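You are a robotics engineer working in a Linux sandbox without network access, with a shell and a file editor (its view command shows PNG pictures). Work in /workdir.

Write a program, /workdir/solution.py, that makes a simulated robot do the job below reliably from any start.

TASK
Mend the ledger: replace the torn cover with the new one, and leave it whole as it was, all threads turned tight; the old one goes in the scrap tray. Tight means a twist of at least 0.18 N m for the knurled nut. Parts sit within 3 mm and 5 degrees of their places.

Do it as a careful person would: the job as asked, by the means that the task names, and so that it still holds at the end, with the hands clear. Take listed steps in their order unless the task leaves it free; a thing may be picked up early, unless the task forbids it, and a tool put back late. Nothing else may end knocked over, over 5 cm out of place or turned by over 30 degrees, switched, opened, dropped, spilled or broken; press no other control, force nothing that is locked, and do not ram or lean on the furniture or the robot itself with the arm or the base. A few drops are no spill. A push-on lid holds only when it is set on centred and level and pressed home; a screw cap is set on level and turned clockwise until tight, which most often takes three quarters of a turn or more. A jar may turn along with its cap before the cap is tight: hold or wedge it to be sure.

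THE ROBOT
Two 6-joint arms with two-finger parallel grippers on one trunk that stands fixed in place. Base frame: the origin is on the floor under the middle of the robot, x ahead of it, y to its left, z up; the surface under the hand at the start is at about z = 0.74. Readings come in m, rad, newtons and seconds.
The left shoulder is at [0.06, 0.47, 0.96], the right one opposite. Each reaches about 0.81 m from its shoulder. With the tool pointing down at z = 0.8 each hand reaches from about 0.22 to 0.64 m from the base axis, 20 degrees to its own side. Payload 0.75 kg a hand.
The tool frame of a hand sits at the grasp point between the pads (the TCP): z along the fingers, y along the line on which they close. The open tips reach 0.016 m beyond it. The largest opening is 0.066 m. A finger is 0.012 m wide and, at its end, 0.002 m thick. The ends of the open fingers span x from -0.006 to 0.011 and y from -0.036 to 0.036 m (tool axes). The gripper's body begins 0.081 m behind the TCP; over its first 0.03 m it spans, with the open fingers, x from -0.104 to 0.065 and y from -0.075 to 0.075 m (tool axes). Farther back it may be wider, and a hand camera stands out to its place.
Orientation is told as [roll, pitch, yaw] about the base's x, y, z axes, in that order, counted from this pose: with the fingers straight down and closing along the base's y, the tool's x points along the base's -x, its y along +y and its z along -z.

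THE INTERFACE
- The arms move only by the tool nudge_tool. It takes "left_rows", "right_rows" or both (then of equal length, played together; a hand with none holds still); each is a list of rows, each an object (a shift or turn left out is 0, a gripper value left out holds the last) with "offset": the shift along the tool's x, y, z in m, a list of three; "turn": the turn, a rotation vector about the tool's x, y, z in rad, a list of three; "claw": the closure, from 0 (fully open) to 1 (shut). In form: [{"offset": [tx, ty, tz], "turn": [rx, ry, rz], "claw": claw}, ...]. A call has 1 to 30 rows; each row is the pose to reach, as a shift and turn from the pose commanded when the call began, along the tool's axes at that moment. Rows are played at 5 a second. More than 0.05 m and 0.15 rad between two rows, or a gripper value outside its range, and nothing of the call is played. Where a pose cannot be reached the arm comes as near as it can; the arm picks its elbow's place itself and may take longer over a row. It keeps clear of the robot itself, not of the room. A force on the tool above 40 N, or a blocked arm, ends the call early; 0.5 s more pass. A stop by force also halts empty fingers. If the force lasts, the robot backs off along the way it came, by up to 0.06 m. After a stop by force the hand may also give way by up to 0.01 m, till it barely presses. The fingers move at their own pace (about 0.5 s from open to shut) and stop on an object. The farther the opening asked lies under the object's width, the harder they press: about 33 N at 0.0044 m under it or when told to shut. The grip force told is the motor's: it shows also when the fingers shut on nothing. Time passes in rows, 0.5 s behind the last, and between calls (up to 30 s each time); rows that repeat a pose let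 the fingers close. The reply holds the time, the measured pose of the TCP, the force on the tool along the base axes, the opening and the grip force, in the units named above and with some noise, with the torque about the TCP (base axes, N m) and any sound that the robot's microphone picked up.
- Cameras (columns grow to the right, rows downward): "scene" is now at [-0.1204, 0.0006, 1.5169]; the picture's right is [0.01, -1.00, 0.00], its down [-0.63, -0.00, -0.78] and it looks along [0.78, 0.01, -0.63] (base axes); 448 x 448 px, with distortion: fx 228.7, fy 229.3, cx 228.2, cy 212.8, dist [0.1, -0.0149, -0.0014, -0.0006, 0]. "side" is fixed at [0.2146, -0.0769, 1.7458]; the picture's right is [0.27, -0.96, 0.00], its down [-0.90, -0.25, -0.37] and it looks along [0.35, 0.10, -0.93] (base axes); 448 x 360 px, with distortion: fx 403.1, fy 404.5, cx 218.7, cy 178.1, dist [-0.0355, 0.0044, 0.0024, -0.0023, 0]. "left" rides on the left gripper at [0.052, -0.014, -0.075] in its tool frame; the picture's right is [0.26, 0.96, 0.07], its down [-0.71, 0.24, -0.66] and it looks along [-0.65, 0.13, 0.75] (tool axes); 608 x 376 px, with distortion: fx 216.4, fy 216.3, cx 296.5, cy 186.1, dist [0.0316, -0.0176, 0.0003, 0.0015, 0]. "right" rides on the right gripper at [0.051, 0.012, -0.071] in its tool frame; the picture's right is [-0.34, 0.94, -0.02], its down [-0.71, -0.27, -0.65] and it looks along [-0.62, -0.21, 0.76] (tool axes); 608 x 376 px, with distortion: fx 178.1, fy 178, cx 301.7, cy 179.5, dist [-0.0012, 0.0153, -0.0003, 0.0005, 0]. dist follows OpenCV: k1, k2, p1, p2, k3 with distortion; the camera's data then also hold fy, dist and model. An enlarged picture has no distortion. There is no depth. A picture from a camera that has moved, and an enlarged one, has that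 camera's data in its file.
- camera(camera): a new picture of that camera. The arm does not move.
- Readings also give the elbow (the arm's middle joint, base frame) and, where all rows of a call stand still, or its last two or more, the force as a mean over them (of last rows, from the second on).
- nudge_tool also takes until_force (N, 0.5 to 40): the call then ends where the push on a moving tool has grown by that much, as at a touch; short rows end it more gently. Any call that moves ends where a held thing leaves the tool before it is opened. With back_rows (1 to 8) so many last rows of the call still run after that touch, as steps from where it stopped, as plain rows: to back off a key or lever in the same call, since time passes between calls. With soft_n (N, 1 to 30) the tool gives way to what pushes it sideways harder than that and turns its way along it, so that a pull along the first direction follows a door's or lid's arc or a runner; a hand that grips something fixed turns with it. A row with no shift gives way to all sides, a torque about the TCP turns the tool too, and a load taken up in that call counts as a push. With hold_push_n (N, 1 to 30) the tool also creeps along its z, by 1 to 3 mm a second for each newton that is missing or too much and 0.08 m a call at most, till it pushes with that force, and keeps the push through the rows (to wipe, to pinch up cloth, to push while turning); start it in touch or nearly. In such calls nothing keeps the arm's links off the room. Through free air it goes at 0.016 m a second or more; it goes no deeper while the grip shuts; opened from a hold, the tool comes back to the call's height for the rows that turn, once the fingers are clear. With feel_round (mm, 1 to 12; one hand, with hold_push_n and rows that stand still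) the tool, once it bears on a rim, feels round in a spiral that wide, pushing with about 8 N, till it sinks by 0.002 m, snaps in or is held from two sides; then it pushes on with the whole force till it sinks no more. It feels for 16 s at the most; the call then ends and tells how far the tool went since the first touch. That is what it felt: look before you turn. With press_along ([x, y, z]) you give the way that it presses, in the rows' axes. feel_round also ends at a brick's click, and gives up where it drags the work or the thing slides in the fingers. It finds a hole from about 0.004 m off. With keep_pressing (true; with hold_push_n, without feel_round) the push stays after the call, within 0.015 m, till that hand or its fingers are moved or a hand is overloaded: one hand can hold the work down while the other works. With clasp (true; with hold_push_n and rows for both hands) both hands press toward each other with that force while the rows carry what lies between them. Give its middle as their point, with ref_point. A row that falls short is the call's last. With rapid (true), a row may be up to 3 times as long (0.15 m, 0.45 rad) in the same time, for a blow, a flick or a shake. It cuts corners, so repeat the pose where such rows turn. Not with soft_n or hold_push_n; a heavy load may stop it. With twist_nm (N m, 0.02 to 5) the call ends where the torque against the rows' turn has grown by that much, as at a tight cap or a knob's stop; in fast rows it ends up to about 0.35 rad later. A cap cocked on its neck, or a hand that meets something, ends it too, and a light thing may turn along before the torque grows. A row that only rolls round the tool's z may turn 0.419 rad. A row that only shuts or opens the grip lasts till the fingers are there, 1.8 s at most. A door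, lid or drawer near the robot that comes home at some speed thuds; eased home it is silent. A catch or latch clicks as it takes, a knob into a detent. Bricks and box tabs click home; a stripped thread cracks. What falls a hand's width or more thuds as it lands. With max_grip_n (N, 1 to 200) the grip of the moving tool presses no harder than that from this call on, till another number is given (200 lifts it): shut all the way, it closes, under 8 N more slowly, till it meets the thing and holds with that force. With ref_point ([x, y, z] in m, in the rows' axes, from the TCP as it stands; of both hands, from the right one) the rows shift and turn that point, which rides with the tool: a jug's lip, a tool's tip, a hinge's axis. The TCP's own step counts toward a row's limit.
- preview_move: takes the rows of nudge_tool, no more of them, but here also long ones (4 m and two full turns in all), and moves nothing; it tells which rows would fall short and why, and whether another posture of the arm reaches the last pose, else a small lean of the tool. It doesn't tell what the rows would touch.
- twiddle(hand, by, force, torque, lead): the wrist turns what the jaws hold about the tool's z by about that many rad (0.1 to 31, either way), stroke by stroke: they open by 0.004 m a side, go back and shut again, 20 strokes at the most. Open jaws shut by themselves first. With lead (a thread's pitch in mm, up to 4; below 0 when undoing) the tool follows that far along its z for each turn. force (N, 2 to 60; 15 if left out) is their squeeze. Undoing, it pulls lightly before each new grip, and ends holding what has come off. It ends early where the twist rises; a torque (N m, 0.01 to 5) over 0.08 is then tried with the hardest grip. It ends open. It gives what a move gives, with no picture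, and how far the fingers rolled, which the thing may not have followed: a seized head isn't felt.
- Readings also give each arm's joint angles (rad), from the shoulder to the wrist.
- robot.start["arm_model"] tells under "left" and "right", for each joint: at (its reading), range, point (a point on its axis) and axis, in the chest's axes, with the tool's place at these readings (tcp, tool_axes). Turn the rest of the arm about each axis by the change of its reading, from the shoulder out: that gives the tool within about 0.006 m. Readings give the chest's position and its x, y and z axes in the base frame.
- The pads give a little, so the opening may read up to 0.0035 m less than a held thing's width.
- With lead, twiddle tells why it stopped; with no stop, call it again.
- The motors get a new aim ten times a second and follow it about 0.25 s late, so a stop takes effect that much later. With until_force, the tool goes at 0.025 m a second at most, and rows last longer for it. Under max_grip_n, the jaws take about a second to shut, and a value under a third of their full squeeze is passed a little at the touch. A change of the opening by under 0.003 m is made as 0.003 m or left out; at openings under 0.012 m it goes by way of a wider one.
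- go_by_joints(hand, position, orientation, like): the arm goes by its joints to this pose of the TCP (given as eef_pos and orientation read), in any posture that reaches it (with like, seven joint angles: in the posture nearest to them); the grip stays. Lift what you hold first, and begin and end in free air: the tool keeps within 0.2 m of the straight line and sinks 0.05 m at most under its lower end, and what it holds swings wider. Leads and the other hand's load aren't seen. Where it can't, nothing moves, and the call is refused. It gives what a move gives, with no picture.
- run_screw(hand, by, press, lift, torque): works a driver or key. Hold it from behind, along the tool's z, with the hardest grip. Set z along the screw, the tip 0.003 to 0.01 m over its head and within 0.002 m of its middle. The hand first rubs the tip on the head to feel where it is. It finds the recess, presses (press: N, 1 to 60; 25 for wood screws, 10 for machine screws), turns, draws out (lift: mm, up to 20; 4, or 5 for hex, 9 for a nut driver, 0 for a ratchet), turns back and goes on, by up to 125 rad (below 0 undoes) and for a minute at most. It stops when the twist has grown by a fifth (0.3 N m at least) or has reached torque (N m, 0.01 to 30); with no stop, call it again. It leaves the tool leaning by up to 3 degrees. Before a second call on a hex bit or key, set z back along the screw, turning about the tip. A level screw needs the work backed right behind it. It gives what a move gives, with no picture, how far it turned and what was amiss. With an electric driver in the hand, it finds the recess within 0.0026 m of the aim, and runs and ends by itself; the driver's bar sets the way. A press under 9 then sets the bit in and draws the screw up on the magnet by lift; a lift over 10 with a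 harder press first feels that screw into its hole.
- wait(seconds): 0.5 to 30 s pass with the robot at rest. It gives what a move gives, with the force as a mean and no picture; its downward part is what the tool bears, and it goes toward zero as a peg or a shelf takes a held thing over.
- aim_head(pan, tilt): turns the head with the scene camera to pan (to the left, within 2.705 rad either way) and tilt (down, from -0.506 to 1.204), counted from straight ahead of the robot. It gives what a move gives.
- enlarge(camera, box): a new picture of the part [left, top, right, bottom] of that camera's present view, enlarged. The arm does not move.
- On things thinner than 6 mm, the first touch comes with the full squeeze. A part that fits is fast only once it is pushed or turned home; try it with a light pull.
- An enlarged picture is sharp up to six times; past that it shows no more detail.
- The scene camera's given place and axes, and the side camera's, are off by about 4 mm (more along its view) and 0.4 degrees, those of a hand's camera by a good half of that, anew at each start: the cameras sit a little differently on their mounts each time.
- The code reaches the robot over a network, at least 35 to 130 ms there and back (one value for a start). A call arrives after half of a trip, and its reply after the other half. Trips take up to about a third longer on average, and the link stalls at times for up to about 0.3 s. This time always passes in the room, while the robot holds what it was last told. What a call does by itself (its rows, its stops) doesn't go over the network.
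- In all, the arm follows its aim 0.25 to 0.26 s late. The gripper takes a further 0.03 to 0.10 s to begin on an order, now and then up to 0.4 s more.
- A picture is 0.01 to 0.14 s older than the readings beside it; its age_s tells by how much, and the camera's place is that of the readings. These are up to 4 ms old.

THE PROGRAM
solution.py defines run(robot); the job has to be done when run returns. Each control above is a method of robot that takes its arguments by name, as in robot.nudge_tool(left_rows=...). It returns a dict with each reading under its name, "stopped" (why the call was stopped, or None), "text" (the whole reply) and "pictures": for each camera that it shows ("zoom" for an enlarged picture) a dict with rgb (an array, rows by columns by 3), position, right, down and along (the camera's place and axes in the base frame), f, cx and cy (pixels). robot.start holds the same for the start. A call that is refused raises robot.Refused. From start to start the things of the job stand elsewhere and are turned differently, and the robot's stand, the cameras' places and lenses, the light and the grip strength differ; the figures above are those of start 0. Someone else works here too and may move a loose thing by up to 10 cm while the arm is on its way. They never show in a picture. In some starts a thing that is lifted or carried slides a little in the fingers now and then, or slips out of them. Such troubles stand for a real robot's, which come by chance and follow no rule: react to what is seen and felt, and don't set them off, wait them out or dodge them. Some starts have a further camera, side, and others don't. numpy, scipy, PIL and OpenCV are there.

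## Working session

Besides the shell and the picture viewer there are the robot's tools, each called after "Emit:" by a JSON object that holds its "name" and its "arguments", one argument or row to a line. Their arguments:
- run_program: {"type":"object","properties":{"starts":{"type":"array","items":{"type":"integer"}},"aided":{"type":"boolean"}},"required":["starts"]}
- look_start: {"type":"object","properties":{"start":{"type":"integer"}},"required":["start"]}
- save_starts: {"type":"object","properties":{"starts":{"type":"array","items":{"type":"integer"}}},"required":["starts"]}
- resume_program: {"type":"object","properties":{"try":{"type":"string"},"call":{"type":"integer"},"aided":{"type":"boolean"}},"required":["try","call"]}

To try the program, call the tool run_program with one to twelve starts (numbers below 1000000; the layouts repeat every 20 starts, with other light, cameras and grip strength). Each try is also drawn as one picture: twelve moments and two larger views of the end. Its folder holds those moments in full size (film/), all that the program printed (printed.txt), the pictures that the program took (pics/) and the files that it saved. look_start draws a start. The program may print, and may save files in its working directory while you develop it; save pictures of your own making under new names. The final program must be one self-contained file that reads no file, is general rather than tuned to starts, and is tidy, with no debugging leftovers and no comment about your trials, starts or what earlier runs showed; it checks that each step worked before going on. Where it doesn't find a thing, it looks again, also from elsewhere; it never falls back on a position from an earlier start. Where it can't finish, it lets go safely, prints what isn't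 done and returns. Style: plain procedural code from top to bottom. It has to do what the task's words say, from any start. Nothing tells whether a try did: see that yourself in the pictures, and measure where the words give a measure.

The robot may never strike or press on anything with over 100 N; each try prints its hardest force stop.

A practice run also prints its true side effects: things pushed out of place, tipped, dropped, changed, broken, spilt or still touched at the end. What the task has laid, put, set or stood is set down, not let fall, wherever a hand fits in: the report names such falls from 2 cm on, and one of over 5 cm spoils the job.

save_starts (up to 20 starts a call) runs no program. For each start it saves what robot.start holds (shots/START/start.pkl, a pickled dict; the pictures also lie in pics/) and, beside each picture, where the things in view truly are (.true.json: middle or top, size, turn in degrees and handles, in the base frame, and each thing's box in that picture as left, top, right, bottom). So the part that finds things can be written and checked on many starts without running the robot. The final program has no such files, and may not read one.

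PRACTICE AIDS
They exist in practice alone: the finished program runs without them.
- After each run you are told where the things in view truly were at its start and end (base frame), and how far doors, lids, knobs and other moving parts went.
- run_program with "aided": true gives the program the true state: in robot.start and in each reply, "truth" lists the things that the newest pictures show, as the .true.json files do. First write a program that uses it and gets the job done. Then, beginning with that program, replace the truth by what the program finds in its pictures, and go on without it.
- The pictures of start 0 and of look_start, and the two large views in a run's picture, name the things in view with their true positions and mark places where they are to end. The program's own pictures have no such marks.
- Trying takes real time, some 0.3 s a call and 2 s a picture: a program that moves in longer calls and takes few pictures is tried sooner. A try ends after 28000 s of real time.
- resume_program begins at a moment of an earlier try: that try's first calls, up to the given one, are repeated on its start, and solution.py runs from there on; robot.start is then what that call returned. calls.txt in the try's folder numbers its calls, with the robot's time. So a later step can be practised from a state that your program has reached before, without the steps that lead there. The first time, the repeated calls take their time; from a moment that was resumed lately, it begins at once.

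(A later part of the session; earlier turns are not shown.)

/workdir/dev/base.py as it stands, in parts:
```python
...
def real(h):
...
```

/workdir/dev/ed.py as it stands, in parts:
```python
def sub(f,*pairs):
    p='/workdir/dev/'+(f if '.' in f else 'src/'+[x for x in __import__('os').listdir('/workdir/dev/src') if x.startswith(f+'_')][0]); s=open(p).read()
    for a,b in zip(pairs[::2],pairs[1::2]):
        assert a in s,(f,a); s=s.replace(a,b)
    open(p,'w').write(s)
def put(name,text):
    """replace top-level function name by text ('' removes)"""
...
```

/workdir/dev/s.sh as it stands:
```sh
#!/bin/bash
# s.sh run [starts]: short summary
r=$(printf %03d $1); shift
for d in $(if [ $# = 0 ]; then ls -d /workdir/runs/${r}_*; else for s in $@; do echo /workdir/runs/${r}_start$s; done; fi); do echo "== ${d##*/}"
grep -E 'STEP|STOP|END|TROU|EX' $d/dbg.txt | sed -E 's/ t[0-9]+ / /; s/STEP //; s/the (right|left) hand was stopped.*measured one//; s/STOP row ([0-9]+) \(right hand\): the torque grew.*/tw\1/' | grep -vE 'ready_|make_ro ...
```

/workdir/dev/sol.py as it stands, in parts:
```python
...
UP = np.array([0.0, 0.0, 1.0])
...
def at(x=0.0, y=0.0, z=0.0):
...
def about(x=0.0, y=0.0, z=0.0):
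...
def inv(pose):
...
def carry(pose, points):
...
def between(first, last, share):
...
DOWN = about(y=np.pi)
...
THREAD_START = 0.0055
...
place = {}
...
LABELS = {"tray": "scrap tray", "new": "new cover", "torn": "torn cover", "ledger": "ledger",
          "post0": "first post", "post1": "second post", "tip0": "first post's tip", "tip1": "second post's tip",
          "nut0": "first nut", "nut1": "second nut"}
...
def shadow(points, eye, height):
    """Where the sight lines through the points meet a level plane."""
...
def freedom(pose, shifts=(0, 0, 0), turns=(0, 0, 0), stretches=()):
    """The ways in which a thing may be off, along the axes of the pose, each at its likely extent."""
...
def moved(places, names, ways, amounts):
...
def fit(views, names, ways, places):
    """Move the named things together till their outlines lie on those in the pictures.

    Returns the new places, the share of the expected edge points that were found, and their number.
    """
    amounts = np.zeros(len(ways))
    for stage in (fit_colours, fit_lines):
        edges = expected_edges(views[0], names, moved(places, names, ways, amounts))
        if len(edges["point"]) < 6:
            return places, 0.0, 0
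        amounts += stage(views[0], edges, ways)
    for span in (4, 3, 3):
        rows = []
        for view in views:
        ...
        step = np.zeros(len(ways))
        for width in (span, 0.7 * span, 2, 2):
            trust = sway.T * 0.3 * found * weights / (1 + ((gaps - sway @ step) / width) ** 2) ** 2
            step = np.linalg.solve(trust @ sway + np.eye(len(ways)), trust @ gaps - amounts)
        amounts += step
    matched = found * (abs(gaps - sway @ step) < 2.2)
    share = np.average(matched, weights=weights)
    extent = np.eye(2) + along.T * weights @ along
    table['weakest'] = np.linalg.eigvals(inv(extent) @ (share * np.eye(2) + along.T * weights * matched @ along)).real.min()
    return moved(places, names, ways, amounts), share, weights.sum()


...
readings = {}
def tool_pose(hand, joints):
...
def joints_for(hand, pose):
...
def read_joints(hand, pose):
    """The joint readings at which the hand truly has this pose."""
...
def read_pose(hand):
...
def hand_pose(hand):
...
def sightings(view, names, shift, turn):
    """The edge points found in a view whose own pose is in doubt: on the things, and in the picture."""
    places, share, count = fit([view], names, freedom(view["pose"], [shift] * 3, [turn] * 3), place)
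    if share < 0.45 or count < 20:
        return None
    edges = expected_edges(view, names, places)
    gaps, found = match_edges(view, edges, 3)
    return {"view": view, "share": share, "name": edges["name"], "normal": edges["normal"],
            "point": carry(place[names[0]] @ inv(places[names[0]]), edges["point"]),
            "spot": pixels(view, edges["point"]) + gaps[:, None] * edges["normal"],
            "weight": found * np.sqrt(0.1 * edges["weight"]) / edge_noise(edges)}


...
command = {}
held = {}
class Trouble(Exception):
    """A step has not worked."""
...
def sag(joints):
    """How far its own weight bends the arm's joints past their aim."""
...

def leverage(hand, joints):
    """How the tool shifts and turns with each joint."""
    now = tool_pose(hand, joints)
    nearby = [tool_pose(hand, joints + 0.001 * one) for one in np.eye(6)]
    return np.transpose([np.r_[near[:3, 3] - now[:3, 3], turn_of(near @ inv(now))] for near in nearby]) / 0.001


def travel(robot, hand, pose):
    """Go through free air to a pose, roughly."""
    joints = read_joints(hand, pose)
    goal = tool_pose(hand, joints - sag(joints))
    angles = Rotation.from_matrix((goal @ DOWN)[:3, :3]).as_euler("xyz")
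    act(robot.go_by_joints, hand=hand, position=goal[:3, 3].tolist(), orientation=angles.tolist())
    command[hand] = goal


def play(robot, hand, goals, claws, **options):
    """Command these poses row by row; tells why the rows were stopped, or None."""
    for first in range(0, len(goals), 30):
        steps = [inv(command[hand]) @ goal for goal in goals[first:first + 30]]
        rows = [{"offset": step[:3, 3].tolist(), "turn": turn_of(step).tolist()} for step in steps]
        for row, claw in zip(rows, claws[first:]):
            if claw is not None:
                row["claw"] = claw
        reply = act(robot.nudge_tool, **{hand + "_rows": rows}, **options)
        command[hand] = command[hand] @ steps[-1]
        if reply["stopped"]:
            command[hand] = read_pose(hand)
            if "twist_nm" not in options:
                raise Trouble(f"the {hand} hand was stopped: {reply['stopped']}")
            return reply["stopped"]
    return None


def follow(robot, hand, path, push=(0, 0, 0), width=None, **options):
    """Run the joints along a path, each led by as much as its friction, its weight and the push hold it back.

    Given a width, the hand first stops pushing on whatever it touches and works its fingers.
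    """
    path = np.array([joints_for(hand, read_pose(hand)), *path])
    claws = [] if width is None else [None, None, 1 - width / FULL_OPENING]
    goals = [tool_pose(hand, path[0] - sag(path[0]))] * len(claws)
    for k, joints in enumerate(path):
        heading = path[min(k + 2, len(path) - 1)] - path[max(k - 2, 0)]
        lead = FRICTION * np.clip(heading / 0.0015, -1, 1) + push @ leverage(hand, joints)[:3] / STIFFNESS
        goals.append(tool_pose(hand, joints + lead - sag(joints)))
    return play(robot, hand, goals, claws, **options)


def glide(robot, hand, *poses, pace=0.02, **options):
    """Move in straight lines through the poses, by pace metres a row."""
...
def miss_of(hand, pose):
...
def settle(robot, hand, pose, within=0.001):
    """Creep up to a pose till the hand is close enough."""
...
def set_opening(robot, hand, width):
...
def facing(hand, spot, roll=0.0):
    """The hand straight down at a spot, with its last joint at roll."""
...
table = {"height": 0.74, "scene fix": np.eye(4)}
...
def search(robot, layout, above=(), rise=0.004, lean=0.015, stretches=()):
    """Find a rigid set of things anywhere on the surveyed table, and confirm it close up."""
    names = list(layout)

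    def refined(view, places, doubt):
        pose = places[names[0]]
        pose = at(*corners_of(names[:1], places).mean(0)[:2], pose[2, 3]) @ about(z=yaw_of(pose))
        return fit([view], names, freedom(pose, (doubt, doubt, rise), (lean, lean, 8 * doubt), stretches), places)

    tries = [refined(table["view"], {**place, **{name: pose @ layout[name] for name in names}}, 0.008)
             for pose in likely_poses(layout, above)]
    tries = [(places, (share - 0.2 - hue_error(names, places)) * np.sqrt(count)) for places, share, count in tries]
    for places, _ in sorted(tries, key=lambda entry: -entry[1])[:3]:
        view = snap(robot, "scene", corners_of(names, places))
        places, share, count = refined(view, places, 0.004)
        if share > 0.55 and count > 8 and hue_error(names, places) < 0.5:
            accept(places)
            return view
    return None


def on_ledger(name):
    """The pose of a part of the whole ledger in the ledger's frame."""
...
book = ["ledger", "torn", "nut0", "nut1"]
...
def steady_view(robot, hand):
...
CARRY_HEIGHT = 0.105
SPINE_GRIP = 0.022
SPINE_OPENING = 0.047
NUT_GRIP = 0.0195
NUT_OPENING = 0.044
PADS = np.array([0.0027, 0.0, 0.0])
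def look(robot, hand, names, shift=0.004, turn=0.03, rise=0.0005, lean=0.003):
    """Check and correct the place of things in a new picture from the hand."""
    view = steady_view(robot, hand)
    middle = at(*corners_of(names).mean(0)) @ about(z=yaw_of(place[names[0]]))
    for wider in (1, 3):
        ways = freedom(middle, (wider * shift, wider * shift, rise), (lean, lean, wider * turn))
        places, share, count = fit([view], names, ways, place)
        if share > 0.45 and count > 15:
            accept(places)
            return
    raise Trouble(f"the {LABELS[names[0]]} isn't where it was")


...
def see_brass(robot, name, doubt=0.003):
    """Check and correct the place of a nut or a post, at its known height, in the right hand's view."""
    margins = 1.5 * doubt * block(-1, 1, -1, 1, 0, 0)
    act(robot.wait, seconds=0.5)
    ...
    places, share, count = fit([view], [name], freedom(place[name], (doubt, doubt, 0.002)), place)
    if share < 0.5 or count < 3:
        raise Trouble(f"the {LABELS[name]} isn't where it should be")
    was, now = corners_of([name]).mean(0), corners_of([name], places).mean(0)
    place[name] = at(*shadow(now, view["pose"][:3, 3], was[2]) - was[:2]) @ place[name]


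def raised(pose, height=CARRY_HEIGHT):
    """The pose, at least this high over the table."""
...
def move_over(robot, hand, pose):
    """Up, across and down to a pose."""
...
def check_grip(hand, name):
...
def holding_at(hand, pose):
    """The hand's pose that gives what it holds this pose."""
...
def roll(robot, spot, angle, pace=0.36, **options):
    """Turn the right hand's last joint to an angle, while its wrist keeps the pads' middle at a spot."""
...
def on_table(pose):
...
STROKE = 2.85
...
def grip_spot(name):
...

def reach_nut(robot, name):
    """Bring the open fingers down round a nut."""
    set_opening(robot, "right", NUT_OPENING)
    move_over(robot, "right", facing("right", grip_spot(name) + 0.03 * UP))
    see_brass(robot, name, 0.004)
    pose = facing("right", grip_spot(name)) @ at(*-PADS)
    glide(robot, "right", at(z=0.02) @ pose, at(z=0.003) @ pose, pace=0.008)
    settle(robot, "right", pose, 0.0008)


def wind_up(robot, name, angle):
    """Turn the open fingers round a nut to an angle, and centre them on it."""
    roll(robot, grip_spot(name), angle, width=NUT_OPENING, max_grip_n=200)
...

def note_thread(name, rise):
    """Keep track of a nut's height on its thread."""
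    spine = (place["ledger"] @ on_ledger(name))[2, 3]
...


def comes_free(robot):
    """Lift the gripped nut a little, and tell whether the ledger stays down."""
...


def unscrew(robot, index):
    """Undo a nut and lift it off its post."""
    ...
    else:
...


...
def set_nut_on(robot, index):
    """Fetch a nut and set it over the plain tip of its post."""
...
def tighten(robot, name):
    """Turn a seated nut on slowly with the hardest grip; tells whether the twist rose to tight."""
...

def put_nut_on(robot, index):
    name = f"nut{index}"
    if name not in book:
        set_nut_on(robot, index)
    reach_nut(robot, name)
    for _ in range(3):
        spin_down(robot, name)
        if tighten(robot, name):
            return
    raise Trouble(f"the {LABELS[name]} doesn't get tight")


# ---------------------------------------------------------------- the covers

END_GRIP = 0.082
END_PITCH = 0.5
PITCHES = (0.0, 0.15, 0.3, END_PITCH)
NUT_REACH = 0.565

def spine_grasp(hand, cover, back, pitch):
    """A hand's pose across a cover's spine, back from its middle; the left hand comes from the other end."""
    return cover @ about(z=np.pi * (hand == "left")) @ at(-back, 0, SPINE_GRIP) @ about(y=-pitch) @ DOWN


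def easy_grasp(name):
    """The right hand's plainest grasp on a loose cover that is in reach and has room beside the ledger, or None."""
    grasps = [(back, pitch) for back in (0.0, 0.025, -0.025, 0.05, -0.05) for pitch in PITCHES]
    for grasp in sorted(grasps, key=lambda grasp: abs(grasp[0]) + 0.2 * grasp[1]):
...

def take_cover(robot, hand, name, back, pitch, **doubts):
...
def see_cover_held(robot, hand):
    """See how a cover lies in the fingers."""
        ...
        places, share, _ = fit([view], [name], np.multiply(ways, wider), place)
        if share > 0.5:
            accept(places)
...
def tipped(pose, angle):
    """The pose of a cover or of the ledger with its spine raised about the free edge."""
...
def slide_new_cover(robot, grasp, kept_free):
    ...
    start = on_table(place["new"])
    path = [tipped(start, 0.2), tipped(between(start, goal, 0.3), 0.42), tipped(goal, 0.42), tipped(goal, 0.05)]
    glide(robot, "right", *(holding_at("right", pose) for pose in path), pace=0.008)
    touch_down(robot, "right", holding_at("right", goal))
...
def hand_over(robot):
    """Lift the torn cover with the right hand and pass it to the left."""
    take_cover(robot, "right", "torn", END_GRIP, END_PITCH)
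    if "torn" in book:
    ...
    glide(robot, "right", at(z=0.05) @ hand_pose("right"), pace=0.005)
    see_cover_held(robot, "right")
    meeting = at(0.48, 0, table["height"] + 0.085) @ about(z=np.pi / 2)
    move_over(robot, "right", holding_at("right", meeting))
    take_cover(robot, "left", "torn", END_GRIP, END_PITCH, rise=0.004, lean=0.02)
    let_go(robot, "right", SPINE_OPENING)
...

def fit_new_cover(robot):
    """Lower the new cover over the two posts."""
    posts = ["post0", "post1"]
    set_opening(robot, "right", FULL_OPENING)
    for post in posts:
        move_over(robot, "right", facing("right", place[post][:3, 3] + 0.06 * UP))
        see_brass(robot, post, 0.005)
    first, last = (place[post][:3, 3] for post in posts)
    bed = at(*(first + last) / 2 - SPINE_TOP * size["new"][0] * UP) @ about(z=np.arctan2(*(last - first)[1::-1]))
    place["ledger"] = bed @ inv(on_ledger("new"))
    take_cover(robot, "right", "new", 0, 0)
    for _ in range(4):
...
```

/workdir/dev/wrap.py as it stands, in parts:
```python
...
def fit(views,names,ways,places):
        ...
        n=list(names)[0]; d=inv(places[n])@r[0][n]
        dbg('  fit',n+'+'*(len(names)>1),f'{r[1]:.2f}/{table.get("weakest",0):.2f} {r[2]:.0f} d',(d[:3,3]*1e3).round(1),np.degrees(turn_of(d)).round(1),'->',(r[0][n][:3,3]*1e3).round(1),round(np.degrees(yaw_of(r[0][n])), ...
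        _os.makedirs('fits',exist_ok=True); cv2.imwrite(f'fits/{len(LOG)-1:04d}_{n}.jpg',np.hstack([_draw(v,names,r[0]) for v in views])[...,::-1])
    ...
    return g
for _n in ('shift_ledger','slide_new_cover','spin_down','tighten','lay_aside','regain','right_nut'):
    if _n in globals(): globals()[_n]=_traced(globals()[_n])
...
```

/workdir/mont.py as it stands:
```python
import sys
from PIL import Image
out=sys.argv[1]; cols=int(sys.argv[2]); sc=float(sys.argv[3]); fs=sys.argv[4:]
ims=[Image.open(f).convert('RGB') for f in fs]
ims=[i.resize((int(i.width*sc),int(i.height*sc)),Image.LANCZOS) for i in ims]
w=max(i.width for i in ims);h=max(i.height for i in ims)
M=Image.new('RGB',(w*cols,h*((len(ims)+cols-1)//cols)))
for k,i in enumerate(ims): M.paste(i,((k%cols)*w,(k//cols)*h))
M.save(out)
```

```bash
cd /workdir/dev; cat t5.py; cat > /tmp/p.py <<'E'
import sys; sys.path.insert(0,'/workdir/dev')
from ed import *
sub('c',"""    table['weakest'] = np.linalg.eigvals(inv(extent) @ (share * np.eye(2) + along.T * weights * matched @ along)).real.min()
    return moved(places, names, ways, amounts), share, weights.sum()""",
"""    weakest = np.linalg.eigvals(inv(extent) @ (share * np.eye(2) + along.T * weights * matched @ along)).real.min()
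    return moved(places, names, ways, amounts), (share + weakest) / 2, weights.sum()""",
"""    Returns the new places, the share of the expected edge points that were found, and their number.
""","""    Returns the new places, the share of the expected edge points that were found, and their number.
    Half of the share goes by the direction in which the edges match worst.
""")
sub('wrap.py','/{table.get("weakest",0):.2f}','')
sub('d','share < 0.45','share < 0.42')
sub('f','share > 0.55','share > 0.5','(share - 0.2 - hue','(share - 0.15 - hue')
sub('e','''            command[hand] = read_pose(hand)
''','''            command[hand] = resting(hand, joints_for(hand, read_pose(hand)))
''','''def leverage(''','''def resting(hand, joints):
    """The command under which the arm rests at these joint readings."""
    return tool_pose(hand, joints - sag(joints))


def leverage(''','''    joints = read_joints(hand, pose)
    goal = tool_pose(hand, joints - sag(joints))
''','''    goal = resting(hand, read_joints(hand, pose))
''','[tool_pose(hand, path[0] - sag(path[0]))]','[resting(hand, path[0])]')
sub('h','share > 0.45 and','share > 0.47 and','share < 0.5 or','share < 0.48 or',
'''    place[name] = at(*shadow(now, view["pose"][:3, 3], was[2]) - was[:2]) @ place[name]
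''','''    for part in book if name in book else [name]:
        place[part] = at(*shadow(now, view["pose"][:3, 3], was[2]) - was[:2]) @ place[part]
''','SPINE_GRIP = 0.022\n','')
put('reach_nut','''
def reach_nut(robot, name):
    """Bring the open fingers down round a nut."""
    set_opening(robot, "right", NUT_OPENING)
    move_over(robot, "right", facing("right", grip_spot(name) + 0.035 * UP))
    if name in book:
        look(robot, "right", book)
    see_brass(robot, name, 0.004)
    pose = facing("right", grip_spot(name)) @ at(*-PADS)
    glide(robot, "right", at(z=0.02) @ pose, at(z=0.003) @ pose, pace=0.008)
    settle(robot, "right", pose, 0.0008)
''')
put('note_thread','''
def stroke(robot, name, way, anchor, pace=0.36, **options):
    """Give a nut most of a turn, on (1) or off (-1), leaning toward the anchor so that the ledger doesn't wander."""
    wind_up(robot, name, -way * STROKE)
    spine = (place["ledger"] @ on_ledger(name))[2, 3]
    place[name] = at(*place[name][:2, 3], np.clip(place[name][2, 3] - 0.0009 * way, spine, spine + THREAD_START))
    pull = np.clip(0.3 * (anchor - grip_spot(name)), -0.001, 0.001) * (1, 1, 0)
    stopped = roll(robot, grip_spot(name) + pull, way * STROKE, pace, width=0, **options)
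    check_grip("right", name)
    return stopped
''')
put('comes_free','''
def comes_free(robot, name):
    """Lift the gripped nut a little, and keep it if the ledger stays down."""
    low, post = hand_pose("right"), name.replace("nut", "tip")
    look(robot, "right", book)
    see_brass(robot, name)
    settle(robot, "right", at(z=0.018) @ low, 0.004)
    hinge = freedom(place["ledger"] @ at(y=0.144), (0.002, 0.002, 0), (0.06, 0, 0.01))
    places, _, _ = fit([steady_view(robot, "right")], book[:2], hinge, place)
    if places["ledger"][2, 3] - place["ledger"][2, 3] > -0.5 * miss_of("right", low)[2]:
        settle(robot, "right", low, 0.002)
        return False
    book[book.index(name)] = post
    place[post] = place[name] @ at(z=-THREAD_START)
    held["right"] = (name, inv(low) @ place[name])
    return True
''')
put('unscrew','''
def unscrew(robot, name):
    """Undo a nut and lift it off its post."""
    reach_nut(robot, name)
    anchor = grip_spot(name)
    for strokes in (7, 2, 2, 2):
        for _ in range(strokes):
            stroke(robot, name, -1, anchor)
        if comes_free(robot, name):
            glide(robot, "right", raised(hand_pose("right")), pace=0.008)
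            roll(robot, carry(hand_pose("right"), PADS), 0)
            return
    raise Trouble(f"the {LABELS[name]} doesn't come off")
''')
sub('j','unscrew(robot, index)','unscrew(robot, f"nut{index}")')
put('spin_down','')
put('put_nut_on','''
def put_nut_on(robot, index):
    """Spin a nut on with a light grip till it resists, and tighten it."""
    name = f"nut{index}"
    if name not in book:
        set_nut_on(robot, index)
    reach_nut(robot, name)
    anchor = grip_spot(name)
    for count in range(14):
        pace, twist = (0.36, 0.14) if count < 5 else (0.2, 0.08)
        if stroke(robot, name, 1, anchor, pace, twist_nm=twist, max_grip_n=14):
            reach_nut(robot, name)
            if tighten(robot, name):
                return
    raise Trouble(f"the {LABELS[name]} doesn't get tight")
''')
sub('k','''END_GRIP = 0.082
END_PITCH = 0.5
PITCHES = (0.0, 0.15, 0.3, END_PITCH)
''','''PITCHES = (0.0, 0.15, 0.3, 0.5)
''','''    return cover @ about(z=np.pi * (hand == "left")) @ at(-back, 0, SPINE_GRIP) @ about(y=-pitch) @ DOWN''',
'''    height = 0.005 + 0.016 * np.cos(pitch) + 0.009 * np.sin(pitch)
    return cover @ about(z=np.pi * (hand == "left")) @ at(-back, 0, height) @ about(y=-pitch) @ DOWN''',
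'(0.0, 0.025, -0.025, 0.05, -0.05)','(0.0, 0.025, -0.025)',
'share > 0.5:','share > 0.48:',
'''    path = [tipped(start, 0.2), tipped(between(start, goal, 0.3), 0.42), tipped(goal, 0.42), tipped(goal, 0.05)]
    glide(robot, "right", *(holding_at("right", pose) for pose in path), pace=0.008)''',
'''    path = [tipped(start, 0.2), tipped(between(start, goal, 0.3), 0.34), tipped(goal, 0.34), tipped(goal, 0.07)]
    glide(robot, "right", *(holding_at("right", at(z=-0.003) @ pose) for pose in path), pace=0.008)''',
'''    take_cover(robot, "right", "torn", END_GRIP, END_PITCH)''','''    take_cover(robot, "right", "torn", 0.04, 0.65)''',
'''    see_cover_held(robot, "right")
    meeting''','''    for _ in range(2):
        see_cover_held(robot, "right")
        glide(robot, "right", holding_at("right", at(z=0.09) @ on_table(place["torn"])), pace=0.008)
    meeting''','table["height"] + 0.085','table["height"] + 0.09',
'"torn", END_GRIP, END_PITCH, rise','"torn", 0.058, 0.5, rise',
'''    for post in posts:
        move_over(robot, "right", facing("right", place[post][:3, 3] + 0.06 * UP))
        see_brass(robot, post, 0.005)
    first, last = (place[post][:3, 3] for post in posts)
''','''    first, last = (see_post(robot, post) for post in ("post0", "post1"))
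''','''    posts = ["post0", "post1"]
''','','''def fit_new_cover(''','''def see_post(robot, post):
    move_over(robot, "right", facing("right", place[post][:3, 3] + 0.06 * UP))
    see_brass(robot, post, 0.005)
    return place[post][:3, 3]


def fit_new_cover(''','''    place["ledger"] = bed @ inv(on_ledger("new"))
''','''    place.update(ledger=bed @ inv(on_ledger("new")), post0=at(*first))
''')
E
python /tmp/p.py; timeout 570 python t5.py 2>&1 | tail -25
```

```text
from lib import *
BOOK=['torn','ledger','nut0','nut1']
class Fake:
    def __init__(s,P): s.P=P; s.next=0
    def camera(s,camera): return {'pictures':{'scene':s.P[0][2]}}
    def enlarge(s,camera,box): s.n+=1; return {'pictures':{'zoom':s.P[s.next or s.n][2]}}
ims=[]
for s in [int(a) for a in sys.argv[1:]] or list(range(20))+[22,25]:
    L=load(4 if s<10 else 9,s); P=pics(L); T=true_places(L[P[0][0]][2]['truth']); S0=dict(size)
    for n in size: size[n]=np.ones(3)
    place.clear(); r=Fake(P); r.n=0; survey(r); o=f'{s}'; t=time.time()
    for k,n in((3,'torn'),(4,'new'),(5,'tray')):
        r.next=k; r.n=0
        if k==3: v=search(r,{n:on_ledger(n) for n in BOOK},rise=0,stretches=[(.04,)*3]); size['new']=size['torn']
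        if k==4: v=search(r,{'new':at()},BOOK,lean=0)
        if k==5: v=search(r,{'tray':at()},BOOK+['new'],0,0,[(.04,0,0),(0,.04,0)])
        if v: d=inv(T[n])@place[n]; o+=f' | {r.n} h{hue_error([n],place):.2f} {(d[:3,3]*1e3).round(0)} {np.degrees(turn_of(d)[2]).round(1)} {(size[n]/S0[n]).round(3)[:1+(k==5)]}'
        else: o+=' | FAIL'; place.update({m:T[m] for m in (BOOK if k==3 else [n])})
    ims.append((table['map']*150+128+(table['bare']&table['top'])[...,None]*np.array([0,60,0])-60*(table['top']==0)[...,None])[::-1,::-1])
    print(o,round(time.time()-t))
mont(ims[:20],4)
0 | 1 h0.06 [-5. 13. -3.] -0.4 [1.001] | 1 h0.20 [ -1.   9. -12.] -0.4 [1.001] | 1 h0.01 [-13.  10.   1.] -179.9 [0.991 0.998] 5
1 | 1 h0.06 [  3.   7. -13.] 0.3 [1.01] | 1 h0.24 [  9.   0. -16.] 0.4 [1.01] | 1 h0.02 [-5.  7. -8.] -0.3 [1.001 1.007] 5
2 | 1 h0.09 [  8.  -1. -11.] -0.2 [1.011] | 1 h0.14 [ 10.   2. -15.] 0.3 [1.011] | 1 h0.02 [ 5.  5. -7.] -0.3 [1.007 1.008] 5
3 | 1 h0.08 [11.  5. -7.] 0.2 [1.008] | 1 h0.16 [12.  3. -6.] 0.6 [1.008] | 1 h0.01 [ 1.  9. -1.] -179.7 [1.002 1.002] 6
4 | 1 h0.06 [10.  5. -7.] -0.3 [1.001] | 1 h0.14 [ 9.  4. -4.] -0.2 [1.001] | 1 h0.02 [14.  4. -4.] -179.6 [1.013 1.013] 5
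5 | 1 h0.09 [-1. -6.  3.] -0.1 [0.996] | 1 h0.03 [-2. -5.  7.] 0.3 [0.996] | 1 h0.02 [-9. -6.  8.] 0.0 [0.992 0.991] 4
6 | 1 h0.07 [15. -7. -9.] -0.0 [1.016] | 1 h0.20 [12. -7. -7.] -0.1 [1.016] | 1 h0.01 [10.  5. -7.] 0.7 [1.015 1.012] 5
7 | 1 h0.05 [-13.  10.   9.] 0.1 [0.991] | 1 h0.21 [-4.  6. -2.] 1.2 [0.991] | 1 h0.01 [-25.   0.  10.] -179.9 [0.968 0.976] 5
8 | 1 h0.06 [-7. -1.  5.] 0.4 [0.988] | 1 h0.14 [-8.  2.  4.] 0.4 [0.988] | 1 h0.02 [-18.  -6.  10.] 0.1 [0.975 0.98 ] 4
9 | 1 h0.07 [4. 2. 5.] 0.7 [0.993] | 1 h0.21 [5. 0. 5.] 0.6 [0.993] | 1 h0.02 [-5. -2.  5.] -179.9 [0.993 0.989] 5
10 | 1 h0.08 [ 2. -7.  2.] -0.4 [1.01] | 1 h0.18 [ 4. -8.  0.] -0.1 [1.01] | 1 h0.01 [ 6. -1.  4.] 179.7 [1.002 1.004] 5
11 | 1 h0.05 [ 8. -2. -7.] -0.2 [1.003] | 1 h0.18 [ 8. -3. -6.] 0.6 [1.003] | 1 h0.02 [ 5. -2. -6.] -179.5 [1.004 1.004] 5
12 | 1 h0.08 [-3. -5.  2.] -0.4 [0.993] | 1 h0.19 [-3. -3.  0.] -0.3 [0.993] | 1 h0.02 [-2. -8.  0.] 0.3 [0.991 0.989] 5
13 | 1 h0.10 [ 4. -6. -4.] -0.2 [0.998] | 1 h0.23 [ 4. -6. -2.] -0.2 [0.998] | 1 h0.01 [-1. -7. -3.] 0.3 [0.995 0.993] 5
14 | 1 h0.08 [  9.  -1. -10.] -0.3 [1.008] | 1 h0.19 [ 11.  -4. -13.] 0.4 [1.008] | 1 h0.01 [ 6. -1. -9.] 180.0 [1.002 1.004] 5
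15 | 1 h0.06 [5. 6. 9.] 0.6 [1.] | 1 h0.21 [ 6.  3. 10.] 0.3 [1.] | 1 h0.02 [2. 1. 9.] -179.6 [1.002 0.996] 5
16 | 1 h0.09 [ 9.  7. -9.] 0.3 [1.009] | 1 h0.21 [ 14.   0. -14.] 0.3 [1.009] | 1 h0.01 [ 3.  8. -6.] 0.5 [1.007 1.008] 5
17 | 1 h0.13 [ 9. -5.  3.] -0.7 [1.005] | 1 h0.25 [  5. -12.   2.] -0.3 [1.005] | 1 h0.02 [ 5. -9.  3.] 179.3 [1.005 1.004] 5
18 | 1 h0.08 [-4.  1.  5.] 0.6 [0.994] | 1 h0.22 [-6.  1.  6.] -0.3 [0.994] | 1 h0.01 [-8. -2.  8.] 179.6 [0.994 0.998] 5
19 | 1 h0.05 [-6.  5. -4.] 0.0 [0.989] | 1 h0.16 [  2.   7. -11.] 1.0 [0.989] | 1 h0.01 [-13.   2.  -4.] 0.1 [0.982 0.986] 5
22 | 1 h0.05 [ 13. -11. -11.] -0.3 [1.011] | 1 h0.17 [ 17.  -5. -11.] 0.3 [1.011] | 1 h0.02 [ 4. -5. -7.] 179.9 [1.004 1.005] 4
25 | 1 h0.07 [8. 9. 3.] 0.2 [0.996] | 1 h0.04 [ 2. 11. 10.] 0.4 [0.996] | 1 h0.02 [6. 7. 8.] 0.2 [1.01 1.  ] 5
```

```bash
cd /workdir/dev; python mk.py -
```

```text
(no output)
```

Emit:
{"name": "run_program", "arguments": {
  "starts": [0,2,14,5,10,4],
  "aided": true
}}

```text
start 0: the program ran to its end; ended at 103 s after 95 calls; force stops 0; side effects: none; picture: runs/025_start0/film.png
truly, at the start (base frame, m): back board middle [0.547, -0.125, 0.772], turned -79.0 degrees; page section middle [0.547, -0.127, 0.751], turned -79.0 degrees; page section middle [0.547, -0.127, 0.76], turned -79.0 degrees; page section middle [0.547, -0.126, 0.77], turned -79.0 degrees; new cover middle [0.577, -0.276, 0.748], turned -85.0 degrees; knurled nut middle [0.495, -0.201, 0.801], turned -79.0 degrees; knurled nut middle [0.623, -0.177, 0.802], turned -144.0 degrees; torn cover middle [0.547, -0.125, 0.783], turned -79.0 degrees; scrap tray top [0.544, 0.266, 0.743], turned -95.0 degrees
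truly, at the end (base frame, m): back board middle [0.547, -0.125, 0.772], turned -79.0 degrees; page section middle [0.547, -0.127, 0.751], turned -79.0 degrees; page section middle [0.547, -0.127, 0.76], turned -79.0 degrees; page section middle [0.547, -0.126, 0.77], turned -79.0 degrees; new cover middle [0.577, -0.276, 0.748], turned -85.0 degrees; knurled nut middle [0.495, -0.201, 0.801], turned -79.0 degrees; knurled nut middle [0.623, -0.177, 0.802], turned -144.0 degrees; torn cover middle [0.547, -0.125, 0.783], turned -79.0 degrees; scrap tray top [0.544, 0.266, 0.743], turned -95.0 degrees; guide card middle [0.465, 0.54, 0.795], turned -90.0 degrees; guide card middle [0.465, 0.577, 0.795], turned -90.0 degrees; guide card middle [0.465, 0.615, 0.795], turned -90.0 degrees; guide card middle [0.465, 0.652, 0.795], turned -90.0 degrees; guide card middle [0.465, 0.69, 0.795], turned -90.0 degrees; partition middle [0.657, -0.697, 0.825], turned -90.0 degrees; guide stand middle [0.465, 0.654, 0.753], turned -90.0 degrees
Trouble("the new cover isn't where it was")

start 2: the program ran to its end; ended at 721 s after 439 calls; force stops 0; side effects: ar nut1 is still touched; picture: runs/025_start2/film.png
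truly, at the start (base frame, m): back board middle [0.519, -0.246, 0.779], turned -79.0 degrees; page section middle [0.519, -0.248, 0.759], turned -79.0 degrees; page section middle [0.519, -0.248, 0.769], turned -79.0 degrees; new cover middle [0.616, -0.31, 0.755], turned -102.0 degrees; knurled nut middle [0.469, -0.321, 0.806], turned -79.0 degrees; knurled nut middle [0.593, -0.297, 0.807], turned 30.0 degrees; torn cover middle [0.519, -0.246, 0.79], turned -79.0 degrees; scrap tray top [0.484, 0.165, 0.751], turned -66.0 degrees; scrap tray middle [0.484, 0.165, 0.765], turned -66.0 degrees; grooved shelf middle [0.45, -0.675, 0.767], turned -102.0 degrees; partition middle [0.626, -0.646, 0.831], turned -89.0 degrees; partition middle [0.673, -0.645, 0.831], turned -89.0 degrees
truly, at the end (base frame, m): back board middle [0.515, -0.247, 0.775], turned -82.0 degrees; page section middle [0.515, -0.248, 0.755], turned -82.0 degrees; page section middle [0.515, -0.248, 0.765], turned -82.0 degrees; new cover middle [0.514, -0.247, 0.786], turned -81.0 degrees; knurled nut middle [0.462, -0.319, 0.802], turned -68.0 degrees; knurled nut middle [0.584, -0.299, 0.853], turned -1.0 degrees; torn cover middle [0.488, 0.151, 0.759], turned 114.0 degrees; scrap tray top [0.484, 0.165, 0.751], turned -66.0 degrees; guide card middle [0.405, 0.602, 0.796], turned -89.0 degrees; guide card middle [0.404, 0.636, 0.796], turned -89.0 degrees; guide card middle [0.403, 0.669, 0.796], turned -89.0 degrees; guide card middle [0.403, 0.702, 0.796], turned -89.0 degrees; partition middle [0.626, -0.646, 0.831], turned -89.0 degrees; partition middle [0.673, -0.645, 0.831], turned -89.0 degrees; guide card middle [0.402, 0.736, 0.796], turned -89.0 degrees; guide stand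 middle [0.403, 0.704, 0.759], turned -89.0 degrees
Trouble("the second post's tip isn't where it should be")

start 14: the program ran to its end; ended at 463 s after 296 calls; force stops 0; side effects: none; picture: runs/025_start14/film.png
truly, at the start (base frame, m): back board middle [0.423, -0.015, 0.779], turned -103.0 degrees; page section middle [0.423, -0.016, 0.76], turned -103.0 degrees; page section middle [0.423, -0.016, 0.769], turned -103.0 degrees; page section middle [0.423, -0.016, 0.777], turned -103.0 degrees; new cover middle [0.457, -0.093, 0.756], turned -92.0 degrees; knurled nut middle [0.353, -0.059, 0.805], turned 12.0 degrees; knurled nut middle [0.466, -0.085, 0.803], turned -103.0 degrees; torn cover middle [0.423, -0.015, 0.789], turned -103.0 degrees; scrap tray top [0.554, 0.241, 0.753], turned -112.0 degrees; scrap tray middle [0.554, 0.241, 0.767], turned -112.0 degrees
truly, at the end (base frame, m): back board middle [0.419, -0.019, 0.775], turned -104.0 degrees; page section middle [0.418, -0.02, 0.757], turned -105.0 degrees; page section middle [0.418, -0.02, 0.765], turned -105.0 degrees; new cover middle [0.436, -0.207, 0.756], turned -100.0 degrees; knurled nut middle [0.39, -0.358, 0.756], turned -60.0 degrees; knurled nut middle [0.477, -0.358, 0.756], turned 146.0 degrees; torn cover middle [0.418, -0.019, 0.785], turned -104.0 degrees; scrap tray top [0.554, 0.241, 0.753], turned -112.0 degrees; guide card middle [0.502, 0.645, 0.802], turned -94.0 degrees; scrap tray middle [0.554, 0.241, 0.767], turned -112.0 degrees; guide card middle [0.505, 0.681, 0.802], turned -94.0 degrees; guide card middle [0.507, 0.717, 0.802], turned -94.0 degrees; guide card middle [0.51, 0.753, 0.802], turned -94.0 degrees;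 guide card middle [0.513, 0.789, 0.802], turned -94.0 degrees; guide stand middle [0.51, 0.755, 0.762], turned -94.0 degrees
Trouble('the right hand was stopped: stopped in row 9 (right hand): the held thing left the tool; the commanded pose is now the measured one')

start 5: the program ran to its end; ended at 39 s after 41 calls; force stops 0; side effects: none; picture: runs/025_start5/film.png
truly, at the start (base frame, m): back board middle [0.462, -0.11, 0.765], turned -84.0 degrees; page section middle [0.462, -0.111, 0.744], turned -84.0 degrees; page section middle [0.462, -0.111, 0.754], turned -84.0 degrees; page section middle [0.462, -0.111, 0.763], turned -84.0 degrees; new cover middle [0.495, -0.151, 0.74], turned -89.0 degrees; knurled nut middle [0.405, -0.181, 0.794], turned 179.0 degrees; knurled nut middle [0.532, -0.168, 0.792], turned -84.0 degrees; torn cover middle [0.462, -0.11, 0.776], turned -84.0 degrees; scrap tray top [0.462, 0.22, 0.736], turned -72.0 degrees; scrap tray middle [0.462, 0.22, 0.75], turned -72.0 degrees
truly, at the end (base frame, m): back board middle [0.462, -0.11, 0.765], turned -84.0 degrees; page section middle [0.462, -0.111, 0.744], turned -84.0 degrees; page section middle [0.462, -0.111, 0.754], turned -84.0 degrees; page section middle [0.462, -0.111, 0.763], turned -84.0 degrees; new cover middle [0.495, -0.151, 0.74], turned -89.0 degrees; knurled nut middle [0.405, -0.181, 0.794], turned 179.0 degrees; knurled nut middle [0.532, -0.168, 0.792], turned -84.0 degrees; torn cover middle [0.462, -0.11, 0.776], turned -84.0 degrees; scrap tray top [0.462, 0.22, 0.736], turned -72.0 degrees; guide card middle [0.356, 0.624, 0.786], turned -84.0 degrees; guide card middle [0.352, 0.661, 0.786], turned -84.0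 degrees; guide card middle [0.348, 0.698, 0.786], turned -84.0 degrees; guide card middle [0.345, 0.734, 0.786], turned -84.0 degrees; guide card middle [0.341, 0.771, 0.786], turned -84.0 degrees; guide stand middle [0.345, 0.736, 0.745], turned -84.0 degrees; scrap tray middle [0.462, 0.22, 0.75], turned -72.0 degrees
Trouble("the right hand's pictures don't agree with each other")

start 10: the program ran to its end; ended at 366 s after 244 calls; force stops 0; side effects: ar nut1 is still touched; picture: runs/025_start10/film.png
truly, at the start (base frame, m): back board middle [0.497, -0.111, 0.767], turned -98.0 degrees; page section middle [0.497, -0.112, 0.748], turned -98.0 degrees; page section middle [0.497, -0.112, 0.757], turned -98.0 degrees; page section middle [0.497, -0.112, 0.765], turned -98.0 degrees; new cover middle [0.476, -0.186, 0.744], turned -111.0 degrees; knurled nut middle [0.429, -0.163, 0.793], turned 135.0 degrees; knurled nut middle [0.548, -0.179, 0.794], turned 121.0 degrees; torn cover middle [0.497, -0.111, 0.777], turned -98.0 degrees; scrap tray top [0.547, 0.135, 0.74], turned 172.0 degrees; partition middle [0.619, -0.55, 0.82], turned -87.0 degrees; partition middle [0.666, -0.547, 0.82], turned -87.0 degrees; grooved shelf middle [0.464, -0.637, 0.755], turned -87.0 degrees; scrap tray middle [0.547, 0.135, 0.755], turned 172.0 degrees; partition middle [0.627, -0.687, 0.82], turned -87.0 degrees; partition stand middle [0.647, -0.618, 0.749], turned -87.0 degrees
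truly, at the end (base frame, m): back board middle [0.492, -0.137, 0.763], turned -99.0 degrees; page section middle [0.492, -0.138, 0.744], turned -98.0 degrees; page section middle [0.492, -0.138, 0.753], turned -98.0 degrees; page section middle [0.492, -0.138, 0.761], turned -98.0 degrees; new cover middle [0.461, -0.315, 0.744], turned -103.0 degrees; knurled nut middle [0.386, -0.422, 0.743], turned 70.0 degrees; knurled nut middle [0.542, -0.206, 0.794], turned -101.0 degrees; torn cover middle [0.492, -0.137, 0.774], turned -99.0 degrees; scrap tray top [0.547, 0.135, 0.74], turned 172.0 degrees; guide card middle [0.357, 0.678, 0.79], turned -87.0 degrees; guide card middle [0.355, 0.714, 0.79], turned -87.0 degrees; scrap tray middle [0.547, 0.135, 0.755], turned 172.0 degrees; guide card middle [0.353, 0.751, 0.79], turned -87.0 degrees; partition middle [0.619, -0.55, 0.82], turned -87.0 degrees; partition middle [0.666, -0.547, 0.82], turned -87.0 degrees; leaflet middle [0.824, 0.047, 0.862], turned -82.0 degrees
Trouble("the ledger isn't where it was")

start 4: the program ran to its end; ended at 416 s after 271 calls; force stops 0; side effects: none; picture: runs/025_start4/film.png
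truly, at the start (base frame, m): back board middle [0.414, -0.066, 0.775], turned -82.0 degrees; page section middle [0.415, -0.067, 0.756], turned -82.0 degrees; page section middle [0.415, -0.067, 0.765], turned -82.0 degrees; new cover middle [0.452, -0.14, 0.751], turned -73.0 degrees; knurled nut middle [0.362, -0.135, 0.803], turned -74.0 degrees; knurled nut middle [0.483, -0.119, 0.803], turned -148.0 degrees; torn cover middle [0.414, -0.066, 0.786], turned -82.0 degrees; scrap tray top [0.434, 0.426, 0.748], turned -62.0 degrees; scrap tray middle [0.434, 0.426, 0.762], turned -62.0 degrees
truly, at the end (base frame, m): back board middle [0.397, -0.097, 0.771], turned -94.0 degrees; page section middle [0.397, -0.098, 0.752], turned -94.0 degrees; page section middle [0.397, -0.098, 0.761], turned -94.0 degrees; new cover middle [0.442, -0.304, 0.751], turned -85.0 degrees; knurled nut middle [0.597, -0.364, 0.751], turned -157.0 degrees; knurled nut middle [0.601, -0.292, 0.751], turned 146.0 degrees; torn cover middle [0.396, -0.096, 0.782], turned -94.0 degrees; scrap tray top [0.434, 0.426, 0.748], turned -62.0 degrees; guide card middle [0.32, 0.692, 0.795], turned -84.0 degrees; guide card middle [0.316, 0.726, 0.795], turned -84.0 degrees; scrap tray middle [0.434, 0.426, 0.762], turned -62.0 degrees; guide card middle [0.313, 0.761, 0.795], turned -84.0 degrees; guide card middle [0.309, 0.795, 0.795], turned -84.0 degrees; guide stand middle [0.309, 0.797, 0.756], turned -84.0 degrees; guide card middle [0.306, 0.83, 0.795], turned -84.0 degrees; guide card middle [0.302, 0.864, 0.795], turned -84.0 degrees
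Trouble('the right hand was stopped: stopped in row 9 (right hand): the held thing left the tool; the commanded pose is now the measured one')
```

```bash
cd /workdir/dev; ./s.sh 25
```

```text
== 025_start0
90 slide_new_cover (0.0, 0.0)|95 TROUBLE the new cover isn't where it was make_room>slide_new_cover>take_cover>look|95 EXC Trouble("the new cover isn't where it was") [('g', 'return f(robot,*a,**k)'), ('slide_new_cover', 'take_cover(robot, "right", "new", *grasp)'), ('take_co|95 END real 92 cpu 21|
== 025_start10
90 slide_new_cover (-0.025, 0.0)|115 shift_ledger [ 486. -203.] -9|137 take_nut_off 0|189 lay_aside right|195 take_nut_off 1|244 TROUBLE the ledger isn't where it was take_nut_off>unscrew>comes_free>look|244 EXC Trouble("the ledger isn't where it was") [('take_nut_off', 'unscrew(robot, f"nut{index}")'), ('unscrew', 'if comes_free(robot, name):'), ('comes_free', |244 END real 369 cpu 33|
== 025_start14
90 shift_ledger [424. -66.] -9|112 slide_new_cover (0.0, 0.0)|136 take_nut_off 0|189 lay_aside right|195 take_nut_off 1|280 lay_aside right|286 scrap_torn_cover|296 STOP row 9 (right hand): the held thing left the tool.|296 TROUBLE  scrap_torn_cover>hand_over>glide|296 EXC Trouble('') [('hand_over', 'glide(robot, "right", at(z=0.05) @ hand_pose("right"), pace='), ('glide', 'return follow(robot, hand, path, **options)'), ('|296 END real 444 cpu 34|
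== 025_start2
90 slide_new_cover (-0.025, 0.15)|115 take_nut_off 0|167 lay_aside right|173 take_nut_off 1|228 lay_aside right|234 scrap_torn_cover|276 fit_new_cover|306 put_nut_on 0|384 tw7|395 tighten nut0|399 tw28|401 put_nut_on 1|439 TROUBLE the second post's tip isn't where it should be put_nut_on>set_nut_on>see_brass|439 EXC Trouble("the second post's tip isn't where it should be") [('g', 'return f(robot,*a,**k)'), ('put_nut_on', 'set_nut_on(robot, index)'), ('set_nut_on', '|439 END real 652 cpu 31|
== 025_start4
90 slide_new_cover (0.0, 0.0)|112 slide_new_cover (0.0, 0.0)|135 take_nut_off 0|191 lay_aside right|196 take_nut_off 1|256 lay_aside right|261 scrap_torn_cover|271 STOP row 9 (right hand): the held thing left the tool.|271 TROUBLE  scrap_torn_cover>hand_over>glide|271 EXC Trouble('') [('hand_over', 'glide(robot, "right", at(z=0.05) @ hand_pose("right"), pace='), ('glide', 'return follow(robot, hand, path, **options)'), ('|271 END real 388 cpu 37|
== 025_start5
41 END real 30 cpu 5|
```

```bash
cd /workdir/runs; tail -8 025_start5/dbg.txt | cut -c1-220; tail -5 025_start0/dbg.txt | head -2| cut -c1-150; tail -6 025_start10/dbg.txt | head -3| cut -c1-150; tail -7 025_start2/dbg.txt | head -4| cut -c1-150; grep -A0 -E "^2[0-9][0-9] .*fit led" 025_start14/dbg.txt | cut -c1-120; cd ..; python mont.py pics/a.png 2 1 $(ls runs/025_start0/fits/* | tail -1) $(ls runs/025_start10/fits/* | tail -1) $(ls runs/025_start2/fits/* | tail -1) $(ls runs/025_start14/fits/* | tail -1); cd dev; python v.py 25 14 288 297;  python v.py 25 4 266 272
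```

```text
0 t0 STEP ready_right
7 t5   fit ledger+ 0.55 254 d [-1.   0.1 -0.6] [ 0.5 -0.4 -0.5] -> [454.  -53.9 739.4] -174.1 0.0
8 t5   fit new 0.74 63 d [-1.9  0.5  1.8] [0. 0. 0.] -> [ 491.  -220.8  742.7] 1.3 0.0
41 t39 TROUBLE the right hand's pictures don't agree with each other ready_right
41 t39 EXC Trouble("the right hand's pictures don't agree with each other") [('run', "try: (globals().get('experiment') or _run)(_Proxy(robot))"), ('run', 'step(robot, *arguments)'), ('g', 'return f(robot,*a,**k)'), ('re
41 t39 END real 30 cpu 5
95 t103   fit new 0.46 89 d [-0.9 -0.1  1. ] [-0.  -0.2  0.1] -> [ 574.2 -333.1  733.9] 4.7 0.2
95 t103   fit new 0.44 88 d [-1.  -0.1  1. ] [-0.  -0.2  0.1] -> [ 574.1 -333.1  734. ] 4.7 0.2
240 t359   fit nut1 0.96 16 d [-0.  -0.6 -1.4] [0. 0. 0.] -> [ 543.3 -213.8  786.4] 0.0 0.0
244 t366   fit ledger+ 0.43 105 d [ 0.4 -0.9 -0.1] [ 0.   0.1 -0. ] -> [ 485.3 -205.   736.8] -8.8 0.1
244 t366   fit ledger+ 0.43 105 d [ 0.4 -0.9 -0.1] [ 0.   0.1 -0. ] -> [ 485.3 -205.   736.8] -8.8 0.1
423 t699   fit tip1 0.64 6 d [-0.2  0.3  0.2] [0. 0. 0.] -> [ 594.1 -299.2  783.7] 8.8 0.2
430 t711   fit tip1 0.67 6 d [-1.9  0.2  0.1] [0. 0. 0.] -> [ 592.3 -299.3  783.7] 8.8 0.2
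437 t719   fit nut1 0.79 8 d [ 0.9 -0.1 -1. ] [ 0.  0. -0.] -> [ 591.2 -297.5  832.6] -0.0 0.7
439 t721   fit tip1 0.45 6 d [ 0.  -0.   0.2] [0. 0. 0.] -> [ 592.3 -299.3  783.8] 8.8 0.2
201 t289   fit ledger+ 0.89 102 d [0.9 0.3 0.5] [ 0.1 -0.   0. ] -> [411.3 -74.8 736.1] -14.4 0.1
--
252 t387   fit ledger+ 0.79 51 d [ 1.5 -0.2  0.3] [0.1 0.  0.2] -> [412.9 -77.7 736.5] -14.2 0.1
--
260 t398   fit ledger+ 0.71 50 d [-1.4 -3.1  3.3] [-1.3  0.  -0.9] -> [410.5 -80.3 739.8] -15.0 1.3
--
273 t425   fit ledger+ 0.82 51 d [ 0.5 -0.3  0. ] [ 0.  -0.   0.1] -> [414.1 -80.5 736.5] -14.1 0.1
--
278 t430   fit ledger+ 0.68 58 d [-0.2  0.1  0. ] [-0.  -0.  -0.1] -> [414.  -80.4 736.5] -14.2 0.1
--
292 t455   fit ledger+ 0.62 141 d [-0.6  0.3 -0.4] [-0.1 -0.  -0.1] -> [413.7 -80.1 736.1] -14.2 0.1
288 withdraw>glide r [ 491.5 -360.8  856. ] F [ 0  0 -5] Mz -0.16 w 46.7 
    288 TRUE back [ 419  -19  775 -104    0] new  [ 436 -207  756 -100    0] knur [ 390 -358  756    0    0] knur [ 477 -358  756    0    0] torn [ 419  -19  785 -104    0] scra [ 554  241  753 -112    0]
289 move_over>travel r [333.4 -62.2 868.5] F [ -3 -10   1] Mz 0.13 w 46.7 
290 move_over>glide r [334.6 -61.9 843.5] F [2 2 4] Mz -0.04 w 46.7 
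293 take_cover>glide r [372.6 -69.1 789.3] F [-4 -9  3] Mz -0.02 w 46.7 
294 settle>creep r [374.2 -70.1 787.9] F [ 0 -4  3] Mz 0.15 w 46.7 
295 grip>set_opening r [373.9 -69.5 787.4] F [2 4 0] Mz 0.0 w 30.1 
296 hand_over>glide r [374.1 -70.7 820.8] F [-1 -3  0] Mz 0.03 w 0.0 STOP
    266 TRUE back [398 -97 771 -94   0] new  [ 442 -304  751  -85    0] knur [ 597 -364  751    0    0] knur [ 601 -292  751    0    0] torn [397 -96 782 -94   0] scra [434 426 748 -62   0]
268 take_cover>glide r [ 359.3 -150.2  791.1] F [-4 -6  4] Mz -0.02 w 47.4 
269 settle>creep r [ 360.8 -149.1  790.9] F [0 0 2] Mz 0.07 w 47.4 
270 grip>set_opening r [ 360.6 -149.7  790.7] F [3 3 1] Mz 0.0 w 31.9 
271 hand_over>glide r [ 360.3 -150.7  826. ] F [0 0 1] Mz -0.02 w 0.0 STOP
```

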